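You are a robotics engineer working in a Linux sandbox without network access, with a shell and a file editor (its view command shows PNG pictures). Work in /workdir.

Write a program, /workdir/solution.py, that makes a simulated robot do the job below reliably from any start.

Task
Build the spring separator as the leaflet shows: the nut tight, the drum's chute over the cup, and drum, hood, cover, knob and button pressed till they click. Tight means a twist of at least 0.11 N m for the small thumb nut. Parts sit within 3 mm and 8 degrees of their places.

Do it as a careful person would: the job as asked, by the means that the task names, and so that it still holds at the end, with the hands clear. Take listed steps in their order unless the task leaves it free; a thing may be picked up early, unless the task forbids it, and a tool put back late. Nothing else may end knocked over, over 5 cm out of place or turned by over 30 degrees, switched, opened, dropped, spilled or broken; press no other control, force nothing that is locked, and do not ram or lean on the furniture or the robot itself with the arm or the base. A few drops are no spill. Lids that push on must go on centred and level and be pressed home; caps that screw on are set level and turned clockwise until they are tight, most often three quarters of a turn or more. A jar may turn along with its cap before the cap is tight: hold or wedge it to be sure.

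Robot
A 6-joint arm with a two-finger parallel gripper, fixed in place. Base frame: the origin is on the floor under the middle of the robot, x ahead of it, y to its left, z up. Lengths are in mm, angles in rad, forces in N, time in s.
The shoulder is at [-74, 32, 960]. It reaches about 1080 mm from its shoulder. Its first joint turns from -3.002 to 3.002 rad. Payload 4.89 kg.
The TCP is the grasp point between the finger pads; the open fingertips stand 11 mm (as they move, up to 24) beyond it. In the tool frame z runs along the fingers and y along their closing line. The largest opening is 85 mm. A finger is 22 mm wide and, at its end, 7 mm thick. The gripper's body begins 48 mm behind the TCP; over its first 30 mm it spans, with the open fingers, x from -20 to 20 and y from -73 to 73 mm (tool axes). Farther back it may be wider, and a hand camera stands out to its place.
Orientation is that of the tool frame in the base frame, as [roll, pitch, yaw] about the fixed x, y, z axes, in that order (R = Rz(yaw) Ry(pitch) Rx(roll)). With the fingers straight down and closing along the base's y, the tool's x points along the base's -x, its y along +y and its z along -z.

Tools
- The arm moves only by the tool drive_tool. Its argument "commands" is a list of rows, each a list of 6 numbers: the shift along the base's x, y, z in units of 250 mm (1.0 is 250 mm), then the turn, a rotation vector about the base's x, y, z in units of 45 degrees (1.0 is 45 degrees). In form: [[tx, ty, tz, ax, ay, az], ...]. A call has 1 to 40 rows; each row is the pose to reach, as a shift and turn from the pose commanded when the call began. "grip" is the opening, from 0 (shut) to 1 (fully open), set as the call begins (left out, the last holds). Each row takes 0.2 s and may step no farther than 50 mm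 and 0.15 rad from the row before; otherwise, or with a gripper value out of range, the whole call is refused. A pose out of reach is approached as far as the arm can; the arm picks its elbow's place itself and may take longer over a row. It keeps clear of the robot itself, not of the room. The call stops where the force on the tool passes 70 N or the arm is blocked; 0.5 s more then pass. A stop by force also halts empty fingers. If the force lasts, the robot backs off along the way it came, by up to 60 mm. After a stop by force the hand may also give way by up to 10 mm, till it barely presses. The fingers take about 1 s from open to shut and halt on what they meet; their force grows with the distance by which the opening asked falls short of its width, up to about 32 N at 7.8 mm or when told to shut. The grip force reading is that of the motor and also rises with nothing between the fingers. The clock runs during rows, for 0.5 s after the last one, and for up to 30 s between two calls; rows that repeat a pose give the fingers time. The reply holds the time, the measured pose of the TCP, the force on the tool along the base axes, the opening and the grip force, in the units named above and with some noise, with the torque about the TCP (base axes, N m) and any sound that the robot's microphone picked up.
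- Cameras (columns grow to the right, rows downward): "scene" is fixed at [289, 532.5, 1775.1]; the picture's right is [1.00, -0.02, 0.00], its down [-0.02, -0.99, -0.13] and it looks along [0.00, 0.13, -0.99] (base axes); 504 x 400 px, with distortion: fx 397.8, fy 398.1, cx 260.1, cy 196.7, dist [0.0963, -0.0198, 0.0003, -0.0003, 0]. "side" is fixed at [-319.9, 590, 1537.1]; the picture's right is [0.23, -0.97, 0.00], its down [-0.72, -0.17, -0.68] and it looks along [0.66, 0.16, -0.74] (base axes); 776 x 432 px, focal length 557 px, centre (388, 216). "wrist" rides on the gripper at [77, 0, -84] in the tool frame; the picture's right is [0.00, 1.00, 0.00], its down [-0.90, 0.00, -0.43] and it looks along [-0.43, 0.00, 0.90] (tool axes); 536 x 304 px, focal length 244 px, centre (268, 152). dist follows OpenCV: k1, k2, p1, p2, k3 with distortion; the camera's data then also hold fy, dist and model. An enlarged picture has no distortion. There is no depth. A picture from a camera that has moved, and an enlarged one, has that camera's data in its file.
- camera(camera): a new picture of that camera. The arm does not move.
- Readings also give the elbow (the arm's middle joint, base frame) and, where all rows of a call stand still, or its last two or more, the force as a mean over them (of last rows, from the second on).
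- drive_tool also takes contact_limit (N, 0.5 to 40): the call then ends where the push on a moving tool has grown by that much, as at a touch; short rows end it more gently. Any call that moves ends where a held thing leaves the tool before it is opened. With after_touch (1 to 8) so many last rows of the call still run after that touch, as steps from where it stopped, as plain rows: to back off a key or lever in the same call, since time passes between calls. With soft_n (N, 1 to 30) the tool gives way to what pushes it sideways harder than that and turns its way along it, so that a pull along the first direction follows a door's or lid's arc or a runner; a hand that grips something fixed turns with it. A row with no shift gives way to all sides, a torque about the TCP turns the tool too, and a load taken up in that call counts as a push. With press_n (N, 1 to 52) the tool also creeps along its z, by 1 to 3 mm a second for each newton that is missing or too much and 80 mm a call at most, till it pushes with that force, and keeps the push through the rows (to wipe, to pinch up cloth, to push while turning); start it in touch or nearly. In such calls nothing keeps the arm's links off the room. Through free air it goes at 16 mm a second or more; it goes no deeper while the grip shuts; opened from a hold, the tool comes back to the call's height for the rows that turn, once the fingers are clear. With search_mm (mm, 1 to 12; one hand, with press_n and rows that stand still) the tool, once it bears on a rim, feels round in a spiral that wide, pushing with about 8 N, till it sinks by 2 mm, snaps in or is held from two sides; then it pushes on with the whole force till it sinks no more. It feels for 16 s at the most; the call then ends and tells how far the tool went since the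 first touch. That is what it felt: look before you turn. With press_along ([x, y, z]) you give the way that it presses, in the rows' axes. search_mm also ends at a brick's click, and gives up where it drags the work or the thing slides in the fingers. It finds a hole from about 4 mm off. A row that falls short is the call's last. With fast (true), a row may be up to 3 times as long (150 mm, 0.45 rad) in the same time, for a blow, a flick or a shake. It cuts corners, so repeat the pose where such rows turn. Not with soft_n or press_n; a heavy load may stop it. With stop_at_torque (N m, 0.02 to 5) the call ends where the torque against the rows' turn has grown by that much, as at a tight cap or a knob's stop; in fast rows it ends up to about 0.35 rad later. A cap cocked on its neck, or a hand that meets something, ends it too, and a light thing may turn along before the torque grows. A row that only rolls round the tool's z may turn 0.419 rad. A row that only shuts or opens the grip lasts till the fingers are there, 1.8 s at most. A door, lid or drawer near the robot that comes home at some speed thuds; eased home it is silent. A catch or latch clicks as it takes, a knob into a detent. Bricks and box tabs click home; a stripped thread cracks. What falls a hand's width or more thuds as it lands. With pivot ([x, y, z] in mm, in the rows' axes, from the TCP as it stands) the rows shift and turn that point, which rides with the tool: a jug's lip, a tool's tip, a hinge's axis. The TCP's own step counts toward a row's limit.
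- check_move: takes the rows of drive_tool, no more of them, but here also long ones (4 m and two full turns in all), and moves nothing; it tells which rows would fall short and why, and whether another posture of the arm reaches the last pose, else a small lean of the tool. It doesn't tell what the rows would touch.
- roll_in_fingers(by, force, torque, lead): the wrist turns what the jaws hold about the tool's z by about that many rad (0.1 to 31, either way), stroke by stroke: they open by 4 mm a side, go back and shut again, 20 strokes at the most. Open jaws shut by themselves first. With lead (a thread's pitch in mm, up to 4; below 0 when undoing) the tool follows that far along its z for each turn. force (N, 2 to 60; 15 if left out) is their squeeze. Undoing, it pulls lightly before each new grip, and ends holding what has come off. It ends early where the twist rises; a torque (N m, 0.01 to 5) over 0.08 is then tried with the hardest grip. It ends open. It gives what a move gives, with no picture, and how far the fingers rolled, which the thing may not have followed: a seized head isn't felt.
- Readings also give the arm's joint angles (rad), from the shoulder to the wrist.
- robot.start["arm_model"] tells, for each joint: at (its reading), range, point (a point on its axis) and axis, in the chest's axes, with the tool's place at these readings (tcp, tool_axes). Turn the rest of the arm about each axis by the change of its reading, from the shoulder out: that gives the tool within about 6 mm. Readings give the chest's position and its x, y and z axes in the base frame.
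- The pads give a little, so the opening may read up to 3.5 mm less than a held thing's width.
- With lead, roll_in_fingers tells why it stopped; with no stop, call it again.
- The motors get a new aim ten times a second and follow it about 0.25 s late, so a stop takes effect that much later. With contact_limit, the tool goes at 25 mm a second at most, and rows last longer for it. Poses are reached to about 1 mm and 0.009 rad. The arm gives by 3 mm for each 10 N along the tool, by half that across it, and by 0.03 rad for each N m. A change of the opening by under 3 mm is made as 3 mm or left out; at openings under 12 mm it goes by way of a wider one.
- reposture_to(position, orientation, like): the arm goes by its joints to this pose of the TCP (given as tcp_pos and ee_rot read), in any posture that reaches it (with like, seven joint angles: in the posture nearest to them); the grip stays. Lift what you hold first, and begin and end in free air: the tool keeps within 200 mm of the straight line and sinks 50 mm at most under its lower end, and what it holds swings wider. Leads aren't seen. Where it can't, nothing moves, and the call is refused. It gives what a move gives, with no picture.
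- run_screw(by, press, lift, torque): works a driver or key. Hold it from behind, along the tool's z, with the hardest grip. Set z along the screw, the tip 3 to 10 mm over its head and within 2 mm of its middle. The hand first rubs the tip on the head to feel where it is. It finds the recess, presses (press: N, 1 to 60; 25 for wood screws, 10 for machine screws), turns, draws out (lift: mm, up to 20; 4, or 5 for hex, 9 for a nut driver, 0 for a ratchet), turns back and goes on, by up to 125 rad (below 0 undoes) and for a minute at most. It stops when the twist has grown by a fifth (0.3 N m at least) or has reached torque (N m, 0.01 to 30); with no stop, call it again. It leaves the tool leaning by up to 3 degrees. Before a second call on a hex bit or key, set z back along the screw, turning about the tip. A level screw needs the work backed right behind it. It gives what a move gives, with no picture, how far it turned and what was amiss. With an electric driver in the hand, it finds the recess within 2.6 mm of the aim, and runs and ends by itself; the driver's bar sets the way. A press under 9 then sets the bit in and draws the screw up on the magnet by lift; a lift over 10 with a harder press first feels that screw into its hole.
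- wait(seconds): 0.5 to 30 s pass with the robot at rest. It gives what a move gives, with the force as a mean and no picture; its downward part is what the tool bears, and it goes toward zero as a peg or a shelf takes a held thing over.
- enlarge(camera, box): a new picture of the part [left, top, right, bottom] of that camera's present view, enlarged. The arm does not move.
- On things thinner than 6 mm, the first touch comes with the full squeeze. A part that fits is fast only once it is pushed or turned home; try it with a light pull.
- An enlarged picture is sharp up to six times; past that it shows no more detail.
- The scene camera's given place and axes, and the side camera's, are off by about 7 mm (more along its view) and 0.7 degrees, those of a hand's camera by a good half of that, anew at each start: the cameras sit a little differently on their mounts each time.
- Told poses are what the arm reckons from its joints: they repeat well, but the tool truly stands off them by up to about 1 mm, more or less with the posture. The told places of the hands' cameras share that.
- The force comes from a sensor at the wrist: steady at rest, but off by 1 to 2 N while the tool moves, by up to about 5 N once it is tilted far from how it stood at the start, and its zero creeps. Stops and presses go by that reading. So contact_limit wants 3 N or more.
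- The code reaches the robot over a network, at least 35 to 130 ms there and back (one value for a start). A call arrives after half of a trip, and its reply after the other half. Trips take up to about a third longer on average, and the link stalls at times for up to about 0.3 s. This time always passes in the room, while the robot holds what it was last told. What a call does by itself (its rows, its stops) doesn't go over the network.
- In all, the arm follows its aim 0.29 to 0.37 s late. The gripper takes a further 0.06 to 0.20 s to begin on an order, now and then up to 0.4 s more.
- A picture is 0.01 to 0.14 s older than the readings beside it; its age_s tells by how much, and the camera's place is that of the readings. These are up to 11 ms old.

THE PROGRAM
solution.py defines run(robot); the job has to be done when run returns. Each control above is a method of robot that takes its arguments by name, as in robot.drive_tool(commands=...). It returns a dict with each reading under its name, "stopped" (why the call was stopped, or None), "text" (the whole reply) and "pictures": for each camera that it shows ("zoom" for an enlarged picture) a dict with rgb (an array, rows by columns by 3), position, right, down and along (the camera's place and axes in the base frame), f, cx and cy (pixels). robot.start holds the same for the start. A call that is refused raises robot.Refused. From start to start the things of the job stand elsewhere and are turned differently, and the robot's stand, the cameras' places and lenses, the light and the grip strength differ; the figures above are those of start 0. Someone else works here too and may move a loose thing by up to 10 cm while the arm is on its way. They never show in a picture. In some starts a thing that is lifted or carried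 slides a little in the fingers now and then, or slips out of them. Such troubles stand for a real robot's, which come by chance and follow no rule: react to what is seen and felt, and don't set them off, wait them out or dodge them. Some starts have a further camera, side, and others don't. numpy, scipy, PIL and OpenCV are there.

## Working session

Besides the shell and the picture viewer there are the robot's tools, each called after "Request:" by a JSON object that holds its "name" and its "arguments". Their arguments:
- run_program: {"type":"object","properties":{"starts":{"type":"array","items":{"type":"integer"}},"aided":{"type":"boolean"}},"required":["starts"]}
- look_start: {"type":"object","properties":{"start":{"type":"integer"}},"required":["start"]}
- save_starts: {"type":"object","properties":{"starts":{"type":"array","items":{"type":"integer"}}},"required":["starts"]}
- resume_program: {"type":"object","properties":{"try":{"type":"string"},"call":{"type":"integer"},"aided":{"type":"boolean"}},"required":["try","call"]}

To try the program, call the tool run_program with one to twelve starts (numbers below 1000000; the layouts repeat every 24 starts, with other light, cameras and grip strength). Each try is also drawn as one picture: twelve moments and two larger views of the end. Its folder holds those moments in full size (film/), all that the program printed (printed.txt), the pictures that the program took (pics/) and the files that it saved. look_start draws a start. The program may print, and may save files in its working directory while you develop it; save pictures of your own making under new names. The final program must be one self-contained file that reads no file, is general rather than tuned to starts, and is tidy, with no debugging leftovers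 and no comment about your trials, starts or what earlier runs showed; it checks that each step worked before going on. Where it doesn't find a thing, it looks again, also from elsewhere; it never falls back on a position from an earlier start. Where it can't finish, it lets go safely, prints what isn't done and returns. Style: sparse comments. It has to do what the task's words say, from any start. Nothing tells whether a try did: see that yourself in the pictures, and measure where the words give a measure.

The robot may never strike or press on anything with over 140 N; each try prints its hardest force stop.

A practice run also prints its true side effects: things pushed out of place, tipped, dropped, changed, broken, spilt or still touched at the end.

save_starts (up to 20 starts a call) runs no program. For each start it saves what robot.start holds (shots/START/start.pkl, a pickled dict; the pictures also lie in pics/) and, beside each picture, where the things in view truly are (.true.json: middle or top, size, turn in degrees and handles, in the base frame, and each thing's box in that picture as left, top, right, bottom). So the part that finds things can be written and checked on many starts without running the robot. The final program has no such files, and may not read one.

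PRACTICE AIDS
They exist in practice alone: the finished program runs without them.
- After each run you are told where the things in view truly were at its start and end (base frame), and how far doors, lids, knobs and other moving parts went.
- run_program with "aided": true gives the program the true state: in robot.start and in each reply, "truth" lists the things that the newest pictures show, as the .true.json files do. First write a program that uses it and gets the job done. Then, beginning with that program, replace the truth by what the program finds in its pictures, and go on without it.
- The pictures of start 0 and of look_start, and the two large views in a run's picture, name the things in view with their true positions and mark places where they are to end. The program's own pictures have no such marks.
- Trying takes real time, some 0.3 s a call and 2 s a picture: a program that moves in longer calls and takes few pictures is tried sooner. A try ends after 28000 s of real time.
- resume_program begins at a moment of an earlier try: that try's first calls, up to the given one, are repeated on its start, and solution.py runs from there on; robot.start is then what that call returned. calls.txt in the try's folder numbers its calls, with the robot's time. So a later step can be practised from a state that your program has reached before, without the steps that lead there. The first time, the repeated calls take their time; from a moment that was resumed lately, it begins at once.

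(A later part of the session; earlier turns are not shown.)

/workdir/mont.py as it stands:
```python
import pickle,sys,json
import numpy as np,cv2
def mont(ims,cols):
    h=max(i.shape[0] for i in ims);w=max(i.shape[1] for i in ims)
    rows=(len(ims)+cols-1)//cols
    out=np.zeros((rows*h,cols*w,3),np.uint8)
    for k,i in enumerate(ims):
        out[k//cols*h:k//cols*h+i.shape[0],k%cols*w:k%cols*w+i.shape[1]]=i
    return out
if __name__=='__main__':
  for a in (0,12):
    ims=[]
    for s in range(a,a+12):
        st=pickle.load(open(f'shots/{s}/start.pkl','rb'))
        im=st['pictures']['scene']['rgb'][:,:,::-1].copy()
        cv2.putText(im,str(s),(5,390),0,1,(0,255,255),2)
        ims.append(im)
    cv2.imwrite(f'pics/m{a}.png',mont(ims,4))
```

```bash
cd /workdir; cat > v1.py <<'E'
import pickle,numpy as np,cv2
from mont import mont
from scipy.spatial.transform import Rotation as Rot
np.set_printoptions(precision=3,suppress=True,linewidth=200)
D=pickle.load(open('runs/007_start0/D.pkl','rb'))
for d in D[::4]:
    R=Rot.from_euler('xyz',d['rot']).as_matrix(); c=d['cam']
    print(R.T@(c['position']-d['tcp']),R.T@c['right'],R.T@c['along'],c['f'],d['taken'])
ims=[D[i]['cam']['rgb'][:,:,::-1] for i in (0,1,2,3,5,37,45,46,48)]
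cv2.imwrite('pics/v.png',mont(ims,3))
E
python3 v1.py
```

```text
[ 76.504   1.628 -84.506] [0.001 1.    0.001] [-0.432 -0.     0.902] 243.8 
[ 75.656   0.436 -84.251] [-0.     1.     0.002] [-0.431 -0.002  0.902] 243.8 
[ 75.848  -1.249 -84.605] [0.    1.    0.002] [-0.429 -0.001  0.903] 243.8 
[ 75.273   0.356 -83.618] [0.002 1.    0.001] [-0.432 -0.     0.902] 243.8 
[ 76.484   1.691 -84.683] [-0.  1. -0.] [-0.432  0.     0.902] 243.8 
[ 76.212   1.332 -83.867] [ 0.001  1.    -0.001] [-0.432  0.001  0.902] 243.8 
[ 78.051   1.363 -84.709] [-0.  1. -0.] [-0.43  -0.     0.903] 243.8 
[ 78.894  -0.123 -84.795] [-0.     1.    -0.002] [-0.43   0.002  0.903] 243.8 
[ 78.081  -1.706 -84.295] [ 0.001  1.    -0.002] [-0.43   0.002  0.903] 243.8 
[ 78.238   0.565 -85.362] [ 0.     1.    -0.002] [-0.431  0.002  0.902] 243.8 
[ 78.388   0.821 -83.784] [ 0.     1.    -0.002] [-0.43   0.002  0.903] 243.8 
[ 76.48    1.713 -84.227] [0. 1. 0.] [-0.432  0.     0.902] 388.9 None
[ 76.499   1.614 -84.228] [0. 1. 0.] [-0.432  0.     0.902] 388.9 None
```

View /workdir/pics/v.png

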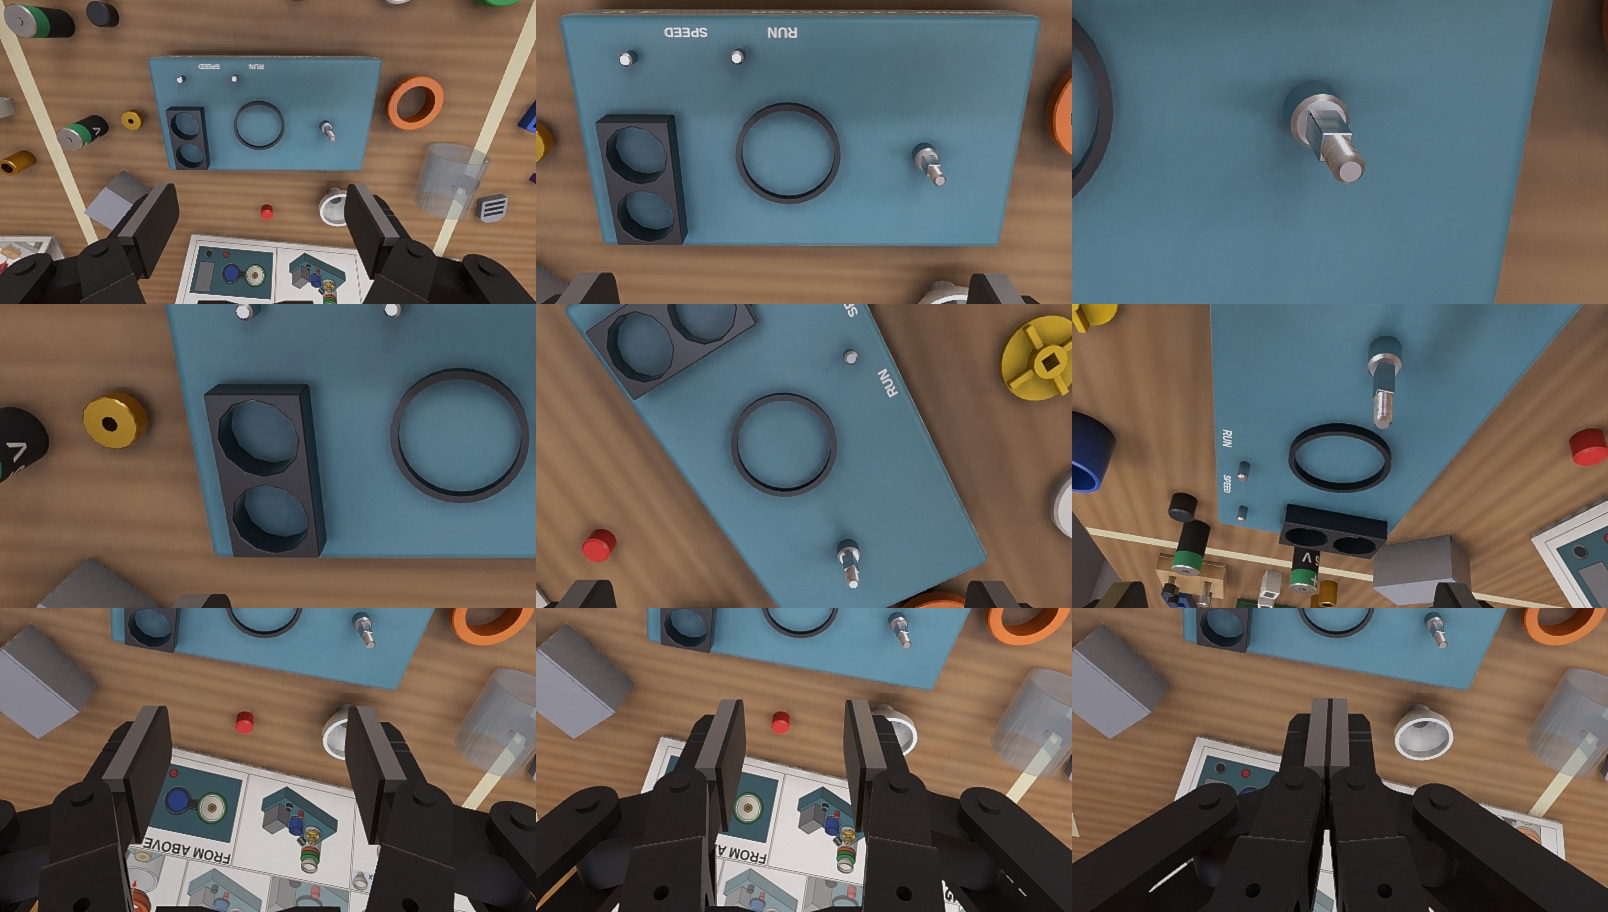

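```bash
mkdir -p /workdir/src /workdir/dev; cd /workdir; mv mont.py v1.py dev/; cat > dev/geo0.py <<'E'
import pickle,numpy as np,cv2,sys
sys.path.insert(0,'dev')
from mont import mont
from scipy.spatial.transform import Rotation as Rot
from scipy.optimize import least_squares
from scipy.ndimage import map_coordinates
np.set_printoptions(precision=2,suppress=True,linewidth=200)
D=pickle.load(open('runs/007_start0/D.pkl','rb'))[:44]
def cam(c,k):
    R=np.stack([c['right'],c['down'],c['along']],1)
    u,_,vt=np.linalg.svd(R);R=u@vt
    return c['position']+R@k[:3],R@Rot.from_rotvec(k[3:6]/1000).as_matrix()
def proj(c,k,P):
    p,R=cam(c,k);q=(P-p)@R
    return q[:,:2]/q[:,2:]*c['f']+[c['cx']-.5,c['cy']-.5]
# SIFT tracks between all views
sift=cv2.SIFT_create(contrastThreshold=.02)
F=[]
for d in D:
    g=cv2.cvtColor(d['cam']['rgb'],cv2.COLOR_RGB2GRAY)
    kp,de=sift.detectAndCompute(g,None);F.append((np.array([k.pt for k in kp]).reshape(-1,2)-.25,de))
def rays(c,k,uv):
    p,R=cam(c,k);r=np.c_[(uv-[c['cx']-.5,c['cy']-.5])/c['f'],np.ones(len(uv))]@R.T
    return p,r/np.linalg.norm(r,axis=1)[:,None]
M=[]
bf=cv2.BFMatcher()
k0=np.zeros(6)
for i in range(len(D)):
  for j in range(i):
    if i//4==j//4 or len(F[i][0])<3 or len(F[j][0])<3: continue
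    m=[a for a,b in bf.knnMatch(F[i][1],F[j][1],k=2) if a.distance<.65*b.distance]
    if not m: continue
    a=F[i][0][[x.queryIdx for x in m]];b=F[j][0][[x.trainIdx for x in m]]
    p,r=rays(D[i]['cam'],k0,a);q,s=rays(D[j]['cam'],k0,b)
    n=np.cross(r,s);nn=np.linalg.norm(n,axis=1);e=(n@(q-p))/nn
    t=np.einsum('ij,ij->i',np.cross(q-p,s),n)/nn**2;X=p+r*t[:,None]
    ok=(abs(e)<10)&(t>140)&(t<450)&(X[:,2]>715)&(X[:,2]<860)&(nn>.15)
    if ok.sum():M.append((i,j,a[ok],b[ok]))
print(len(M),sum(len(m[2]) for m in M))
def res(k):
    o=[]
    for i,j,a,b in M:
        p,r=rays(D[i]['cam'],k,a);q,s=rays(D[j]['cam'],k,b)
        n=np.cross(r,s);o.append((n@(q-p))/np.linalg.norm(n,axis=1))
    return np.concatenate(o)
r=least_squares(res,k0,loss='cauchy',f_scale=.5);print(r.x,np.median(abs(res(k0))),np.median(abs(r.fun)))
pickle.dump(r.x,open('dev/k0.pkl','wb'))
E
python3 dev/geo0.py
```

```text
478 2260
[ 2.82  5.01 -2.07  2.33  1.76 -3.38] 3.416282295595043 0.22184281927342275
```

```bash
cd /workdir; cat > dev/efit.py <<'E'
import numpy as np,cv2
from scipy.spatial.transform import Rotation as Rot
from scipy.optimize import least_squares
from scipy.ndimage import map_coordinates
def cam(c,k):
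    R=np.stack([c['right'],c['down'],c['along']],1)
    u,_,vt=np.linalg.svd(R);R=u@vt
    return c['position']+R@k[:3],R@Rot.from_rotvec(k[3:6]/1000).as_matrix()
def proj(c,k,P):
    p,R=cam(c,k);q=(P-p)@R
    return q[:,:2]/q[:,2:]*c['f']+[c['cx']-.5,c['cy']-.5]
A=np.linspace(0,2*np.pi,48,endpoint=False)
def circ(x,y,z,r): return np.c_[x+r*np.cos(A),y+r*np.sin(A),z+0*A]
def lathe(x,y,prof): return np.vstack([circ(x,y,z,r) for r,z in prof])
def box(x0,x1,y0,y1,z0,z1): return np.array([[x,y,z] for x in(x0,x1) for y in(y0,y1) for z in(z0,z1)],float)
def samples(uv,order,step=4):
    a=uv[order];b=np.roll(a,-1,0);L=np.linalg.norm(b-a,axis=1);s=np.r_[0,np.cumsum(L)]
    q=np.arange(0,s[-1],max(step,s[-1]/150));i=np.searchsorted(s,q,'right')-1;t=(q-s[i])/L[i]
    d=(b-a)[i]/L[i,None]
    return order[i],np.roll(order,-1)[i],t,np.c_[d[:,1],-d[:,0]]
def inside(poly,pts,m=0):
    poly=poly.astype(np.float32)
    return np.array([cv2.pointPolygonTest(poly,(float(x),float(y)),True)>m for x,y in pts],bool)
def contours(c,k,E):
    # E: list of (kind,V,group)
    U=[proj(c,k,e[1]) for e in E];H=[cv2.convexHull(u.astype(np.float32),returnPoints=False)[:,0] for u in U]
    out=[]
    for n,(e,u,h) in enumerate(zip(E,U,H)):
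        kind=e[0]
        if kind=='floor': order=np.arange(len(u)//2)
        elif kind=='loop': order=np.arange(len(u))
        else: order=h
        i0,i1,t,nr=samples(u,order);p=u[i0]*(1-t[:,None])+u[i1]*t[:,None]
        ok=(p[:,0]>6)&(p[:,0]<529)&(p[:,1]>6)&(p[:,1]<297)
        if kind=='floor': ok&=inside(u[len(u)//2:],p,2)
        for m,(e2,u2,h2) in enumerate(zip(E,U,H)):
            if m!=n and e2[0]=='hull' and kind=='hull' and e2[2]==e[2]: ok&=~inside(u2[h2],p,-1.5)
        out.append((n,i0[ok],i1[ok],t[ok],nr[ok],p[ok]))
    return out
def search(c,p,nr,R):
    if 'lab' not in c: c['lab']=cv2.GaussianBlur(cv2.cvtColor(c['rgb'].astype(np.float32)/255,cv2.COLOR_RGB2Lab),(0,0),.7)
    s=np.arange(-R-1,R+1.01,.5)
    q=p[:,None]+nr[:,None]*s[None,:,None]
    v=cv2.remap(c['lab'],q[...,0].astype(np.float32),q[...,1].astype(np.float32),cv2.INTER_LINEAR,borderMode=cv2.BORDER_REPLICATE)
    g=np.linalg.norm(v[:,2:]-v[:,:-2],axis=2);s=s[1:-1]
    j=np.argmax(g[:,1:-1]*np.exp(-.5*(s[1:-1]/R)**2),1)+1;r=np.arange(len(p))
    a,b,d=g[r,j-1],g[r,j],g[r,j+1]
    off=np.clip(.5*(a-d)/np.minimum(a-2*b+d,-1e-6),-1,1)*.5
    return p+nr*(s[j]+off)[:,None],(b>1.2)&(b>=a)&(b>=d)
def fit(views,model,x0,kfun,ranges=(12,8,5,3,3,2),free=None):
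    x=np.array(x0,float);free=np.arange(len(x)) if free is None else np.array(free)
    for R in ranges:
        obs=[]
        for vi,c in enumerate(views):
            for n,i0,i1,t,nr,p in contours(c,kfun(x,vi),model(x,vi)):
                if len(p):
                    q,ok=search(c,p,nr,R);obs.append((vi,n,i0[ok],i1[ok],t[ok,None],nr[ok],q[ok]))
        def res(y):
            z=x.copy();z[free]=y;o=[];last=None
            for vi,n,i0,i1,t,nr,q in obs:
                if vi!=last:E=model(z,vi);last=vi;k=kfun(z,vi)
                V=E[n][1];o.append(((proj(views[vi],k,V[i0]*(1-t)+V[i1]*t)-q)*nr).sum(1))
            return np.r_[np.concatenate(o),(y-np.array(x0)[free])*.2]
        r=least_squares(res,x[free],loss='cauchy',f_scale=max(R/5,.5),max_nfev=6);x[free]=r.x
    return x,np.median(abs(r.fun))
def draw(c,k,E,s=1):
    im=cv2.resize(c['rgb'][:,:,::-1],None,fx=s,fy=s,interpolation=cv2.INTER_CUBIC)
    for n,i0,i1,t,nr,p in contours(c,k,E):
        for u in p: im[int((u[1]+.5)*s),int((u[0]+.5)*s)]=(0,0,255) if E[n][0]=='hull' else (0,255,255)
    return im
E
cat > dev/geo1.py <<'E'
import pickle,sys
sys.path.insert(0,'dev')
from efit import *
from mont import mont
np.set_printoptions(precision=2,suppress=True,linewidth=200)
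D=pickle.load(open('runs/007_start0/D.pkl','rb'))[:44]
k0=pickle.load(open('dev/k0.pkl','rb'))
G=dict(X=303.5,Y=745.6,Z=780,yaw=0,L=110,W=60,rx=6,ry=5,ro=25.5,ri=22.5,rh=4.5,x0=59,x1=95,y0=-17,y1=51,hh=16,hx=77,hy0=1.5,hy1=32.5,hr=14,p0x=28,p0y=-42,p1x=77,p1y=-42,pr=3,ph=10,sx=-62,sy=5,cr=6,ch=11,sq=3.1,sh=24,tr=3,th=37.5)
names=list(G)
def model(x,vi):
    g=type('g',(),dict(zip(names,x)))
    E=[('hull',np.vstack([box(-g.L,g.L,-g.W+2,g.W-2,-38,-2),box(-g.L+2,g.L-2,-g.W,g.W,-38,-2),box(-g.L+.6,g.L-.6,-g.W+1.2,g.W-1.2,-39.4,-.6),box(-g.L+1.2,g.L-1.2,-g.W+.6,g.W-.6,-39.4,-.6),box(-g.L+2,g.L-2,-g.W+2,g.W-2,-40,0)]),0),
    ('hull',lathe(g.rx,g.ry,[(g.ro,0),(g.ro,g.rh)]),1),('loop',circ(g.rx,g.ry,g.rh,g.ri),1),('floor',lathe(g.rx,g.ry,[(g.ri,0),(g.ri,g.rh)]),1),
    ('hull',box(g.x0,g.x1,g.y0,g.y1,0,g.hh),2),('loop',circ(g.hx,g.hy0,g.hh,g.hr),2),('loop',circ(g.hx,g.hy1,g.hh,g.hr),2),
    ('hull',lathe(g.p0x,g.p0y,[(g.pr,0),(g.pr,g.ph-1),(g.pr-1,g.ph)]),3),('hull',lathe(g.p1x,g.p1y,[(g.pr,0),(g.pr,g.ph-1),(g.pr-1,g.ph)]),4),
    ('hull',lathe(g.sx,g.sy,[(g.cr,0),(g.cr,g.ch-1),(g.cr-1,g.ch)]),5),('hull',box(g.sx-g.sq,g.sx+g.sq,g.sy-g.sq,g.sy+g.sq,g.ch,g.sh),5),('hull',lathe(g.sx,g.sy,[(g.tr,g.sh),(g.tr,g.th-1),(g.tr-1,g.th)]),5)]
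    R=Rot.from_euler('z',g.yaw/1000).as_matrix()
    return [(a,V@R.T+[g.X,g.Y,g.Z],b) for a,V,b in E]
V=[d['cam'] for d in D if d['tag']!='full']
x0=np.r_[list(G.values()),k0]
n=len(G)
x,r=fit(V,model,x0,lambda x,vi:x[n:n+6],ranges=(12,8,5,4,3))
print({a:round(float(b),2) for a,b in zip(names,x)},x[n:],r)
# second pass with a free shift per tool pose
x1=np.r_[x,np.zeros(33)]
kf=lambda x,vi:x[n:n+6]+np.r_[x[n+6+vi//3*3:n+9+vi//3*3],0,0,0]
x,r=fit(V,model,x1,kf,ranges=(4,3,2))
print({a:round(float(b),2) for a,b in zip(names,x)},x[n:n+6],x[n+6:].reshape(-1,3).T,r)
cv2.imwrite('pics/v.png',mont([draw(V[i],kf(x,i),model(x,i)) for i in (0,1,2,15,16,17,27,28,29)],3))
E
time python3 dev/geo1.py
```

```text
{'X': 303.66, 'Y': 744.67, 'Z': 781.55, 'yaw': 1.71, 'L': 109.22, 'W': 59.49, 'rx': 5.98, 'ry': 5.16, 'ro': 25.94, 'ri': 23.07, 'rh': 4.89, 'x0': 61.09, 'x1': 94.65, 'y0': -14.56, 'y1': 50.84, 'hh': 13.49, 'hx': 77.8, 'hy0': 1.89, 'hy1': 34.25, 'hr': 14.33, 'p0x': 27.84, 'p0y': -42.85, 'p1x': 77.77, 'p1y': -41.82, 'pr': 2.88, 'ph': 9.34, 'sx': -61.96, 'sy': 5.08, 'cr': 5.98, 'ch': 6.97, 'sq': 2.9, 'sh': 23.09, 'tr': 2.02, 'th': 36.29} [ 2.92  4.78 -4.06 -0.47  1.59 -4.5 ] 0.35239002328884145
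{'X': 304.24, 'Y': 744.18, 'Z': 782.64, 'yaw': 0.6, 'L': 102.03, 'W': 55.55, 'rx': 5.59, 'ry': 4.79, 'ro': 24.22, 'ri': 21.56, 'rh': 4.56, 'x0': 57.12, 'x1': 88.46, 'y0': -13.65, 'y1': 47.47, 'hh': 12.54, 'hx': 72.66, 'hy0': 1.75, 'hy1': 31.95, 'hr': 13.4, 'p0x': 26.08, 'p0y': -39.96, 'p1x': 72.77, 'p1y': -39.07, 'pr': 2.75, 'ph': 8.71, 'sx': -57.82, 'sy': 4.79, 'cr': 5.59, 'ch': 6.82, 'sq': 2.72, 'sh': 21.48, 'tr': 1.88, 'th': 34.02} [ 3.11  2.85 10.44  0.14  0.8  -3.65] [[-0.79  0.02  0.53 -0.19 -0.18 -0.6   0.31  0.21 -0.11  0.43  0.52]
 [-0.2  -0.31  0.33  0.46 -0.73  0.77 -0.08 -0.66 -0.71  0.42 -0.6 ]
 [ 0.86  0.99  1.04 -0.73  0.29 -0.78  0.46  0.26 -0.02 -0.79 -1.14]] 0.18111482240637156
real	0m48.608s
user	0m54.041s
sys	0m0.266s
```

View /workdir/pics/v.png

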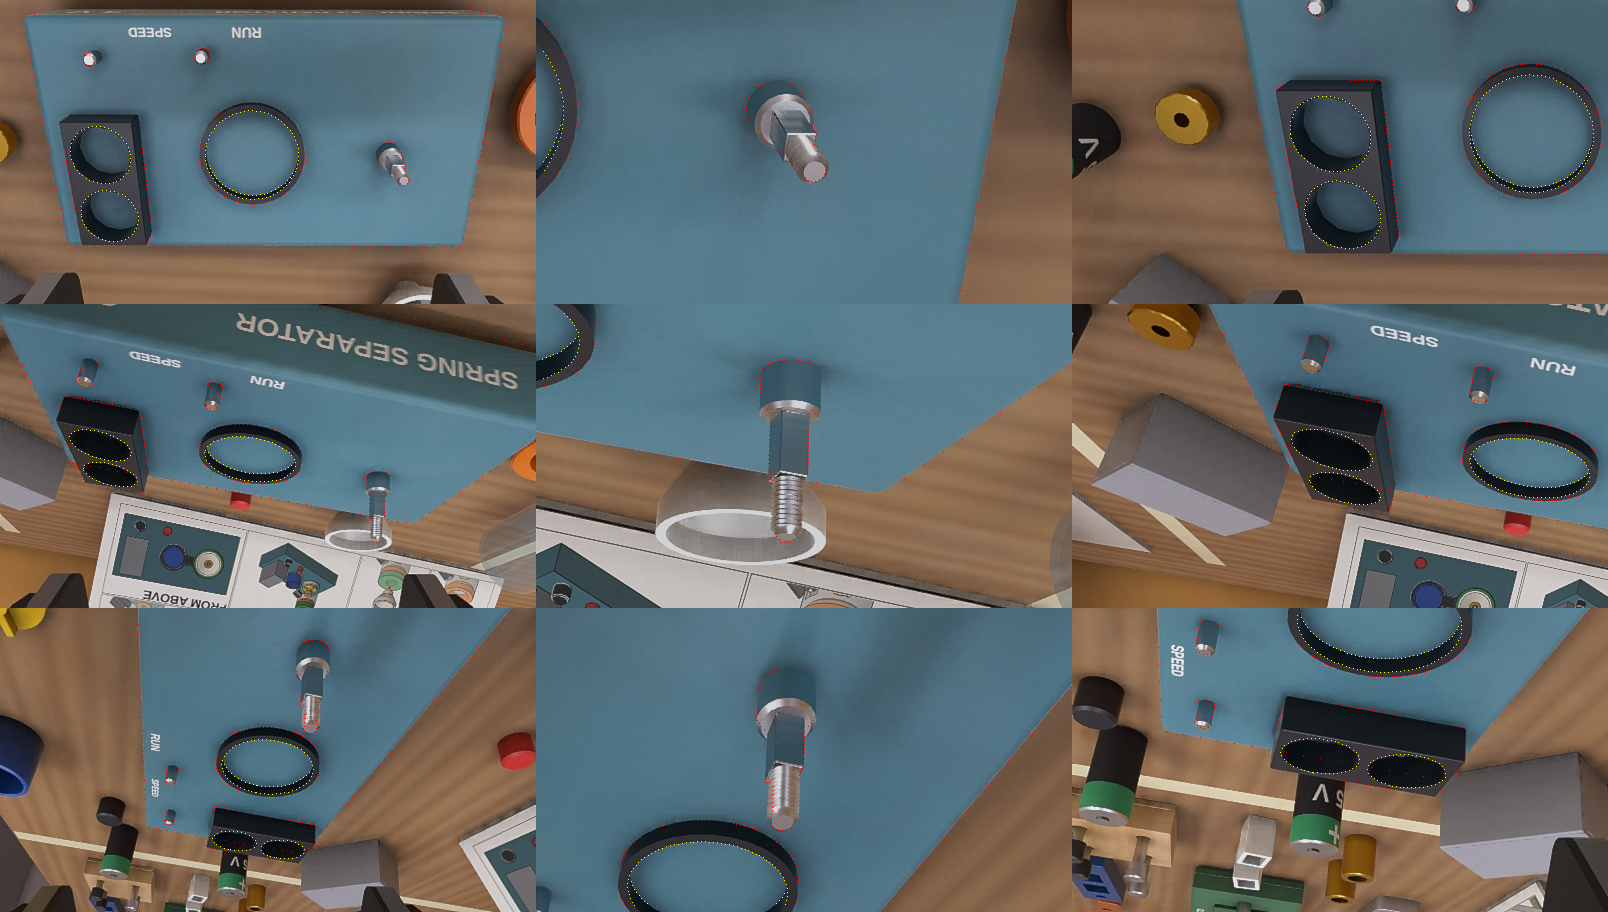

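```bash
cd /workdir; cat > dev/mini.py <<'E'
import pickle, time
import numpy as np, cv2
from scipy.spatial.transform import Rotation as Rot
np.set_printoptions(precision=2,suppress=True,linewidth=200)
Z=np.array([0,0,1.])
def rot(axis,a): return Rot.from_rotvec(np.asarray(axis,float)*a).as_matrix()
def tool(yaw,tilt=0.):
    # yaw: heading of the tool's x (camera side); tilt>0: fingers point to the camera's side (camera on top)
    return rot(Z,yaw)@np.diag([1.,-1,-1])@rot([0,1,0],tilt)
def ext(w): return 11+np.sqrt(57.15**2-(37.6-(85-w)/2)**2)-43.04
class H:
    def __init__(s,robot):
        s.r=robot;s.last=robot.start;s.D=[];s.sync()
    def pose(s): return np.array(s.last['tcp_pos']),Rot.from_euler('xyz',s.last['ee_rot']).as_matrix()
    def sync(s): s.p,s.R=s.pose()
    def show(s,tag=''):
        r=s.last
        extra=[l for l in r['text'].split('\n') if l.split(':')[0] not in('time','tcp_pos','ee_rot','contact_force','moment','gripper_width','grip_force','joint angles','elbow','chest position','chest axes',"joints allow a turn about the tool's z of")]
        print(tag,r['time'],r['tcp_pos'],'d',np.array(r['tcp_pos'])-s.p,'F',r['contact_force'],'M',r['moment'],'w',r['gripper_width'],r['grip_force'],extra)
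    def go(s,p=None,R=None,hold=1,step=45,**k):
        p=s.p if p is None else np.array(p,float);R=s.R if R is None else R
        d=p-s.p;rv=Rot.from_matrix(R@s.R.T).as_rotvec()
        n=int(max(np.ceil(np.linalg.norm(d)/step),np.ceil(np.linalg.norm(rv)/.14),1))
        rows=[[float(x) for x in np.r_[d*(i+1)/n/250,rv*(i+1)/n/(np.pi/4)]] for i in range(n)]
        s.last=s.r.drive_tool(commands=rows+[rows[-1]]*hold,**k)
        s.p,s.R=p,R
        if s.last['stopped'] or 'press_n' in k or np.linalg.norm(s.pose()[0]-p)>5: s.sync()
        return s.last
    def grip(s,w): return s.go(hold=0,grip=w/85)
    def snap(s,tag,camera='wrist',P=None,size=None,box=None):
        if P is not None:
            cam=s.r.start['pictures'][camera]
            if camera=='wrist':
                p,R=s.pose();cam=dict(cam,position=p+R@[77,0,-84.5],right=R@[0,1,0],down=R@[-.902,0,-.431],along=R@[-.431,0,.902])
            Hh,W=cam['rgb'].shape[:2]
            d=np.array(P)-cam['position']; z=d@cam['along']
            u=cam['cx']+cam['f']*(d@cam['right'])/z; v=cam['cy']+cam['f']*(d@cam['down'])/z
            h=max(size/z*cam['f']/2,Hh/12)
            box=[float(x) for x in(max(0,u-h*W/Hh),max(0,v-h),min(W,u+h*W/Hh),min(Hh,v+h))]
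        r=s.r.camera(camera=camera) if box is None else s.r.enlarge(camera=camera,box=box)
        c=list(r['pictures'].values())[0]
        s.D.append(dict(tag=tag,cam=c,pose=s.pose(),w=s.last['gripper_width'],truth=r.get('truth')))
        return c
    def save(s): pickle.dump(s.D,open('D.pkl','wb'))
E
cat > dev/e2.py <<'E'
def run(robot):
    h=H(robot);t0=time.time()
    T={t['name']:t for t in robot.start['truth']}
    Rd=tool(-np.pi/2)
    h.go([380,650,900],Rd);h.show('over')
    for i in range(3):
        h.go(h.p+(np.array([380,650,900])-h.pose()[0]));h.show('corr')
    for w in (85,60,44,22,0):
        h.go([335,575,800] if w>0 else [335,575,800],Rd,grip=w/85) if 0 else None
    # fingertips against the table, left of the base's front
    for w in (85,60,44,22,0):
        h.go([355,640,800],tool(np.pi),grip=w/85,hold=3) if w==85 else h.go([355,640,800],grip=w/85,hold=3)
        h.go([355,640,740+ext(w)+6]);h.go([355,640,740],contact_limit=4,step=2);h.show('touch %d'%w)
        r=robot.wait(seconds=.5);h.last=r;h.show('wait')
        h.go([355,640,800])
    S=robot.start['pictures']['side'];C=S['position']+S['along']*560
    h.go([300,650,1000],Rd,grip=1)
    def facing(a,b):
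        # tool turned so that the side camera sees it square on
        v=S['along'];z=S['down'];x=v*np.cos(a)+np.cross(z,v)*np.sin(a)
        return rot(S['right'],b)@np.stack([x,np.cross(z,x),z],1)
    for a in (np.pi,np.pi/2):
        h.go(C,facing(a,0),hold=3);h.show('hand')
        for w in (85,44,0):
            h.grip(w);h.snap('hand','side',P=h.p-h.R[:,2]*90,size=260)
    h.go([300,650,1000],Rd,grip=1)
    for n,dia,zt in (('drum hood',59,10),('baffle ring',59,10),('small thumb nut',23,6),('speed knob',22,9),('run button',17,8),('rotor',43,1.5),('floor disc',51,2),('hopper',50,27),('catch cup',44,22)):
        p=np.array(T[n]['centre']);R=tool(-np.pi/2-(.6 if n in('speed knob',) else 0)) if n not in('small thumb nut','baffle ring','speed knob') else tool(np.pi)
        if n=='run button': R=tool(-np.pi/2,-.25)
        g=np.r_[p[:2],740+zt]-R[:,2]*ext(dia)+(Z*2.5 if n=='run button' else 0)
        h.go(g+Z*100,R,grip=min(dia+14,85)/85,hold=3);h.go(g,hold=2);h.grip(0);h.show(n)
        h.go(g+Z*100);h.snap('held '+n,P=h.p+h.R[:,2]*15,size=80)
        h.go([300,650,1000],Rd)
        for b in (0,.6):
            h.go(C,facing(np.pi,-b),hold=3);h.show('shown');h.snap(n,'side',P=h.p+h.R[:,2]*22,size=60)
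        h.go([300,650,1000],Rd);h.go(g+Z*100,R);h.go(g+Z*.3,hold=2);h.grip(min(dia+14,85));h.go(g+Z*100)
    h.save();print('real',time.time()-t0)
E
cat dev/mini.py dev/e2.py > solution.py; python3 -c "
import pickle
for s in range(32):
    st=pickle.load(open(f'shots/{s}/start.pkl','rb'));print(st['joint angles'],end=' ')
"
```

```text
[1.335, -0.133, 0.0, 1.976, 1.841, 1.573, 1.337] [0.22, 0.209, 0.0, 1.623, 1.834, 1.574, 0.223] [0.478, 0.058, 0.0, 1.787, 1.845, 1.571, 0.478] [0.693, -0.115, 0.0, 1.981, 1.868, 1.569, 0.691] [0.239, 0.154, 0.0, 1.623, 1.777, 1.573, 0.239] [-0.365, 0.12, 0.0, 1.735, 1.857, 1.571, -0.365] [-0.026, 0.119, 0.0, 1.628, 1.747, 1.571, -0.026] [1.557, -0.108, 0.0, 1.977, 1.871, 1.573, 1.555] [1.656, 0.063, 0.0, 1.84, 1.904, 1.569, 1.656] [1.026, 0.129, 0.0, 1.58, 1.709, 1.571, 1.028] [0.572, 0.08, 0.0, 1.606, 1.686, 1.571, 0.572] [1.424, -0.082, 0.0, 1.902, 1.82, 1.571, 1.426] [-0.014, 0.042, 0.0, 1.796, 1.836, 1.571, -0.012] [0.831, 0.091, 0.0, 1.843, 1.936, 1.571, 0.831] [0.785, -0.124, 0.0, 1.969, 1.845, 1.573, 0.785] [-0.798, -0.223, 0.0, 2.056, 1.833, 1.569, -0.798] [-1.817, 0.175, 0.0, 1.564, 1.738, 1.571, -1.817] [-0.435, -0.007, 0.0, 1.751, 1.744, 1.571, -0.433] [1.154, 0.082, 0.0, 1.815, 1.897, 1.573, 1.152] [0.876, 0.26, 0.0, 1.414, 1.672, 1.571, 0.876] [0.396, 0.15, 0.0, 1.728, 1.876, 1.571, 0.396] [1.058, -0.176, 0.0, 2.065, 1.888, 1.571, 1.058] [0.297, 0.148, 0.0, 1.738, 1.888, 1.573, 0.297] [0.726, 0.08, 0.0, 1.641, 1.721, 1.571, 0.726] [0.607, -0.274, 0.0, 1.96, 1.686, 1.571, 0.607] [1.651, 0.232, 0.0, 1.457, 1.691, 1.571, 1.651] [0.297, -0.3, 0.0, 1.957, 1.658, 1.571, 0.295] [1.892, 0.412, 0.0, 1.395, 1.808, 1.571, 1.892] [1.056, -0.154, 0.0, 2.072, 1.916, 1.571, 1.052] [0.965, -0.099, 0.0, 1.805, 1.703, 1.571, 0.965] [1.051, 0.23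, 0.0, 1.515, 1.747, 1.571, 1.051] [0.6, -0.155, 0.0, 1.984, 1.827, 1.571, 0.604] 
```

Request:
{"name": "run_program", "arguments": {"starts": [0], "aided": true}}

```text
start 0: the program ran to its end; ended at 311 s after 180 calls; force stops 1, the hardest at 70 N; side effects: none; picture: runs/008_start0/film.png
truly, at the start (base frame, mm): separator base middle [305.0, 745.0, 779.0], turned 0.0 degrees; floor disc middle [178.0, 612.0, 745.0], turned -18.0 degrees; rotor middle [274.0, 613.0, 747.0], turned -82.0 degrees; catch cup middle [392.0, 584.0, 758.0], turned -103.0 degrees; baffle ring middle [140.0, 734.0, 749.0], turned -178.0 degrees; hopper middle [211.0, 864.0, 758.0], turned -46.0 degrees; battery middle [509.0, 765.0, 765.0], turned -135.0 degrees; battery middle [513.0, 655.0, 765.0], turned 78.0 degrees; small thumb nut middle [460.0, 755.0, 747.0], turned 171.0 degrees; separator drum middle [74.0, 822.0, 765.0], turned -179.0 degrees; drum hood middle [87.0, 612.0, 750.0], turned 87.0 degrees; battery cover middle [487.0, 872.0, 761.0], turned 46.0 degrees; speed knob middle [464.0, 648.0, 749.0], turned -137.0 degrees; run button middle [303.0, 891.0, 747.0], turned -19.0 degrees; triangle ring middle [-13.0, 612.0, 745.0], turned 20.0 degrees; round ring middle [-68.0, 680.0, 745.0], turned 0.0 degrees
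truly, at the end (base frame, mm): separator base middle [305.0, 745.0, 779.0], turned 0.0 degrees; floor disc middle [177.0, 613.0, 745.0], turned -16.0 degrees; rotor middle [273.0, 613.0, 747.0], turned -81.0 degrees; catch cup middle [392.0, 584.0, 758.0], turned -104.0 degrees; baffle ring middle [141.0, 735.0, 749.0], turned -178.0 degrees; hopper middle [210.0, 865.0, 758.0], turned -45.0 degrees; battery middle [509.0, 765.0, 765.0], turned -135.0 degrees; battery middle [513.0, 655.0, 765.0], turned 78.0 degrees; small thumb nut middle [460.0, 756.0, 747.0], turned 169.0 degrees; separator drum middle [74.0, 822.0, 765.0], turned -179.0 degrees; drum hood middle [87.0, 612.0, 750.0], turned 87.0 degrees; battery cover middle [487.0, 872.0, 761.0], turned 46.0 degrees; speed knob middle [464.0, 649.0, 749.0], turned -137.0 degrees; run button middle [304.0, 894.0, 747.0], turned -18.0 degrees; locating pin middle [624.0, 624.0, 764.0], turned 0.0 degrees; punch middle [624.0, 666.0, 767.0], turned 0.0 degrees
 -0.18]', 'stops so far: 1, the hardest at 70 N']
shown 195.9 [48.4, 677.7, 1124.3] d [0.38 0.17 0.2 ] F [-2.4, -2.9, -1.1] M [0.11, 0.13, -0.3] w 0.0 26.0 ['mean force: [-2.46, -3.11, -0.53]', 'stops so far: 1, the hardest at 70 N']
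rotor 213.0 [273.6, 613.3, 764.5] d [-0.4   0.3   0.35] F [0.3, -0.2, 0.7] M [0.0, 0.06, -0.01] w 43.2 30.5 ['mean force: [0.3, -0.27, 0.93]', 'stops so far: 1, the hardest at 70 N']
shown 220.0 [48.2, 677.3, 1124.4] d [ 0.18 -0.23  0.3 ] F [0.4, -0.8, -0.1] M [0.16, 0.06, -0.06] w 43.2 30.5 ['mean force: [-0.13, -0.67, -0.02]', 'stops so far: 1, the hardest at 70 N']
shown 222.5 [47.7, 677.6, 1124.3] d [-0.32  0.07  0.2 ] F [-1.9, -2.8, -0.7] M [0.12, 0.08, -0.29] w 43.2 30.6 ['mean force: [-2.24, -3.22, -0.3]', 'stops so far: 1, the hardest at 70 N']
floor disc 238.2 [177.9, 611.8, 763.5] d [-0.1  -0.2   0.23] F [0.5, 0.0, 0.7] M [-0.03, 0.09, 0.01] w 49.7 31.4 ['mean force: [0.46, -0.03, 0.83]', 'stops so far: 1, the hardest at 70 N']
shown 245.3 [47.4, 677.8, 1123.6] d [-0.62  0.27 -0.5 ] F [0.5, -1.3, -0.1] M [0.19, 0.07, -0.1] w 49.7 31.3 ['mean force: [-0.1, -0.82, -0.03]', 'stops so far: 1, the hardest at 70 N']
shown 247.7 [47.9, 678.0, 1123.8] d [-0.12  0.47 -0.3 ] F [-1.9, -2.9, -0.8] M [0.11, 0.1, -0.31] w 49.7 31.1 ['mean force: [-2.12, -2.98, -0.3]', 'stops so far: 1, the hardest at 70 N']
hopper 264.5 [210.8, 863.8, 789.0] d [-0.2  -0.2   0.54] F [0.6, 0.0, 0.6] M [-0.02, 0.07, -0.01] w 48.4 31.2 ['mean force: [0.57, 0.04, 0.65]', 'stops so far: 1, the hardest at 70 N']
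shown 271.8 [47.9, 677.5, 1124.4] d [-0.12 -0.03  0.3 ] F [0.3, -0.6, -0.3] M [0.1, 0.08, -0.05] w 48.4 30.9 ['mean force: [-0.16, -0.63, -0.03]', 'stops so far: 1, the hardest at 70 N']
shown 274.2 [48.0, 677.8, 1124.3] d [-0.02  0.27  0.2 ] F [-2.2, -2.8, -1.1] M [0.1, 0.13, -0.26] w 48.4 31.2 ['mean force: [-2.18, -3.13, -0.33]', 'stops so far: 1, the hardest at 70 N']
catch cup 291.3 [391.8, 584.0, 784.6] d [-0.2   0.    0.11] F [0.4, 0.0, 0.4] M [0.01, 0.06, 0.0] w 44.5 31.7 ['mean force: [0.42, -0.07, 0.73]', 'stops so far: 1, the hardest at 70 N']
shown 298.2 [47.9, 677.0, 1124.3] d [-0.12 -0.53  0.2 ] F [0.2, -0.7, -0.5] M [0.15, 0.11, -0.04] w 44.5 31.9 ['mean force: [-0.13, -0.54, -0.21]', 'stops so far: 1, the hardest at 70 N']
shown 300.6 [47.8, 677.8, 1124.0] d [-0.22  0.27 -0.1 ] F [-2.1, -3.2, -1.1] M [0.12, 0.1, -0.33] w 44.5 31.5 ['mean force: [-2.19, -3.3, -0.35]', 'stops so far: 1, the hardest at 70 N']
real 182.53483986854553
```

```bash
cd /workdir; grep -v '^shown' runs/008_start0/printed.txt | cut -c1-330; cat > dev/v2.py <<'E'
import pickle,numpy as np,cv2,sys
from mont import mont
D=pickle.load(open('runs/008_start0/D.pkl','rb'))
ims=[]
for d in D[:6]:
    c=d['cam'];im=c['rgb'][:,:,::-1].copy();p,R=d['pose']
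    for a in range(-100,101,20):
        for z in range(-220,41,20):
            P=p+R@([0,a,z] if len(ims)<3 else [a,0,z]);q=P-c['position'];zz=q@c['along']
            u=c['cx']+c['f']*(q@c['right'])/zz;v=c['cy']+c['f']*(q@c['down'])/zz
            cv2.circle(im,(int(u),int(v)),2 if a==0 or z==0 else 1,(0,0,255) if a==0 or z==0 else (0,255,0),-1)
    ims.append(im[:,130:660])
cv2.imwrite('pics/v.png',mont(ims,3))
ims=[d['cam']['rgb'][:,170:600,::-1] for d in D[6:] if not d['tag'].startswith('held')]
cv2.imwrite('pics/v2.png',cv2.resize(mont(ims,6),None,fx=.7,fy=.7,interpolation=cv2.INTER_AREA))
E
python3 dev/v2.py
```

```text
over 3.3 [380.1, 649.9, 900.2] d [ 0.1 -0.1  0.2] F [0.0, 0.3, 0.4] M [-0.04, 0.0, -0.01] w 85.1 0.0 []
corr 4.4 [379.6, 649.8, 899.7] d [-0.3 -0.3 -0.1] F [0.2, 0.0, 0.3] M [-0.01, 0.02, 0.0] w 85.1 0.1 []
corr 5.5 [379.6, 649.8, 899.7] d [-0.7 -0.5 -0.4] F [0.1, 0.0, 0.3] M [-0.01, 0.0, 0.0] w 85.1 0.0 []
corr 6.6 [380.5, 651.1, 900.8] d [-0.2  0.6  0.4] F [0.2, -0.1, 0.1] M [0.0, 0.04, 0.0] w 85.1 0.1 []
touch 85 12.6 [356.6, 650.9, 785.2] d [0. 0. 0.] F [1.0, -0.1, 5.6] M [0.16, 0.06, -0.02] w 86.4 1.5 ["stopped in row 3: the force on the tool changed by as much as was asked; the commanded pose now lies on the row's line, as far along as the tool got"]
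wait 13.7 [356.6, 651.1, 785.6] d [0.  0.2 0.4] F [1.3, 0.1, 5.6] M [0.18, 0.08, -0.02] w 86.4 0.7 ['mean force: [1.15, 0.02, 5.38]']
touch 60 21.2 [354.5, 640.0, 761.2] d [0. 0. 0.] F [0.2, 0.2, 0.7] M [-0.08, 0.01, 0.02] w 60.5 0.0 ['stops so far: 1, the hardest at 70 N', "stopped in row 14: the force on the tool changed by as much as was asked; the commanded pose now lies on the row's line, as far along as the tool got"]
wait 22.4 [354.5, 640.0, 761.2] d [0. 0. 0.] F [0.0, 0.0, 0.7] M [-0.07, -0.01, 0.03] w 60.5 0.0 ['mean force: [0.01, 0.01, 0.63]', 'stops so far: 1, the hardest at 70 N']
touch 44 28.1 [355.1, 640.3, 763.5] d [0. 0. 0.] F [0.2, 0.3, 1.6] M [-0.05, 0.03, 0.03] w 44.5 0.0 ['stops so far: 1, the hardest at 70 N', "stopped in row 5: the force on the tool changed by as much as was asked; the commanded pose now lies on the row's line, as far along as the tool got"]
wait 29.2 [355.1, 640.3, 763.5] d [0. 0. 0.] F [0.3, -0.1, 1.2] M [-0.01, 0.06, 0.04] w 44.5 0.1 ['mean force: [0.2, 0.1, 1.21]', 'stops so far: 1, the hardest at 70 N']
touch 22 35.1 [355.4, 639.5, 764.8] d [0. 0. 0.] F [0.3, 0.4, 1.3] M [-0.07, 0.05, 0.04] w 22.3 0.0 ['stops so far: 1, the hardest at 70 N', "stopped in row 5: the force on the tool changed by as much as was asked; the commanded pose now lies on the row's line, as far along as the tool got"]
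wait 36.2 [355.4, 639.5, 764.9] d [0.  0.  0.1] F [0.1, 0.4, 1.0] M [-0.09, 0.04, 0.04] w 22.3 0.1 ['mean force: [0.03, 0.39, 1.06]', 'stops so far: 1, the hardest at 70 N']
touch 0 42.2 [354.6, 640.2, 763.3] d [0. 0. 0.] F [0.1, 0.0, 1.6] M [-0.05, 0.03, 0.01] w 0.0 23.5 ['stops so far: 1, the hardest at 70 N', "stopped in row 6: the force on the tool changed by as much as was asked; the commanded pose now lies on the row's line, as far along as the tool got"]
wait 43.3 [354.6, 640.3, 763.3] d [0.  0.1 0. ] F [-0.2, 0.1, 1.5] M [-0.04, 0.01, 0.01] w 0.0 23.5 ['mean force: [-0.01, -0.02, 1.49]', 'stops so far: 1, the hardest at 70 N']
hand 51.2 [48.1, 677.6, 1124.3] d [0.08 0.07 0.2 ] F [-0.2, -0.8, -0.5] M [0.15, 0.08, -0.06] w 85.1 0.0 ['mean force: [-0.59, -0.6, -0.32]', 'stops so far: 1, the hardest at 70 N']
hand 59.3 [48.4, 678.0, 1123.9] d [ 0.38  0.47 -0.2 ] F [-0.3, -0.9, -0.5] M [0.13, 0.07, -0.06] w 0.0 26.0 ['mean force: [-0.35, -0.99, -0.49]', 'stops so far: 1, the hardest at 70 N']
drum hood 73.4 [87.1, 612.4, 769.7] d [0.1  0.4  0.16] F [0.1, -0.1, 0.6] M [-0.02, 0.02, 0.02] w 58.9 31.5 ['mean force: [0.28, 0.01, 0.73]', 'stops so far: 1, the hardest at 70 N']
baffle ring 101.0 [140.1, 734.2, 769.7] d [0.1  0.2  0.16] F [0.0, -0.2, 0.8] M [0.03, 0.0, 0.04] w 58.9 31.5 ['mean force: [0.1, -0.06, 0.86]', 'stops so far: 1, the hardest at 70 N']
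small thumb nut 129.6 [460.3, 754.8, 771.2] d [ 0.3  -0.2   0.47] F [0.0, -0.3, 1.0] M [-0.02, 0.03, 0.01] w 22.9 31.6 ['mean force: [0.1, -0.23, 0.81]', 'stops so far: 1, the hardest at 70 N']
speed knob 157.0 [463.8, 648.0, 774.4] d [-0.2   0.    0.62] F [0.4, -0.3, 1.1] M [0.01, 0.06, 0.0] w 21.6 31.7 ['mean force: [0.32, -0.19, 0.85]', 'stops so far: 1, the hardest at 70 N']
run button 186.4 [303.6, 884.7, 778.1] d [ 0.6  -0.12  3.38] F [0.6, -0.2, 6.3] M [-0.1, 0.05, 0.04] w 0.0 22.5 ['mean force: [0.15, 0.02, 4.11]', 'stops so far: 1, the hardest at 70 N']
rotor 213.0 [273.6, 613.3, 764.5] d [-0.4   0.3   0.35] F [0.3, -0.2, 0.7] M [0.0, 0.06, -0.01] w 43.2 30.5 ['mean force: [0.3, -0.27, 0.93]', 'stops so far: 1, the hardest at 70 N']
floor disc 238.2 [177.9, 611.8, 763.5] d [-0.1  -0.2   0.23] F [0.5, 0.0, 0.7] M [-0.03, 0.09, 0.01] w 49.7 31.4 ['mean force: [0.46, -0.03, 0.83]', 'stops so far: 1, the hardest at 70 N']
hopper 264.5 [210.8, 863.8, 789.0] d [-0.2  -0.2   0.54] F [0.6, 0.0, 0.6] M [-0.02, 0.07, -0.01] w 48.4 31.2 ['mean force: [0.57, 0.04, 0.65]', 'stops so far: 1, the hardest at 70 N']
catch cup 291.3 [391.8, 584.0, 784.6] d [-0.2   0.    0.11] F [0.4, 0.0, 0.4] M [0.01, 0.06, 0.0] w 44.5 31.7 ['mean force: [0.42, -0.07, 0.73]', 'stops so far: 1, the hardest at 70 N']
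real 182.53483986854553
```

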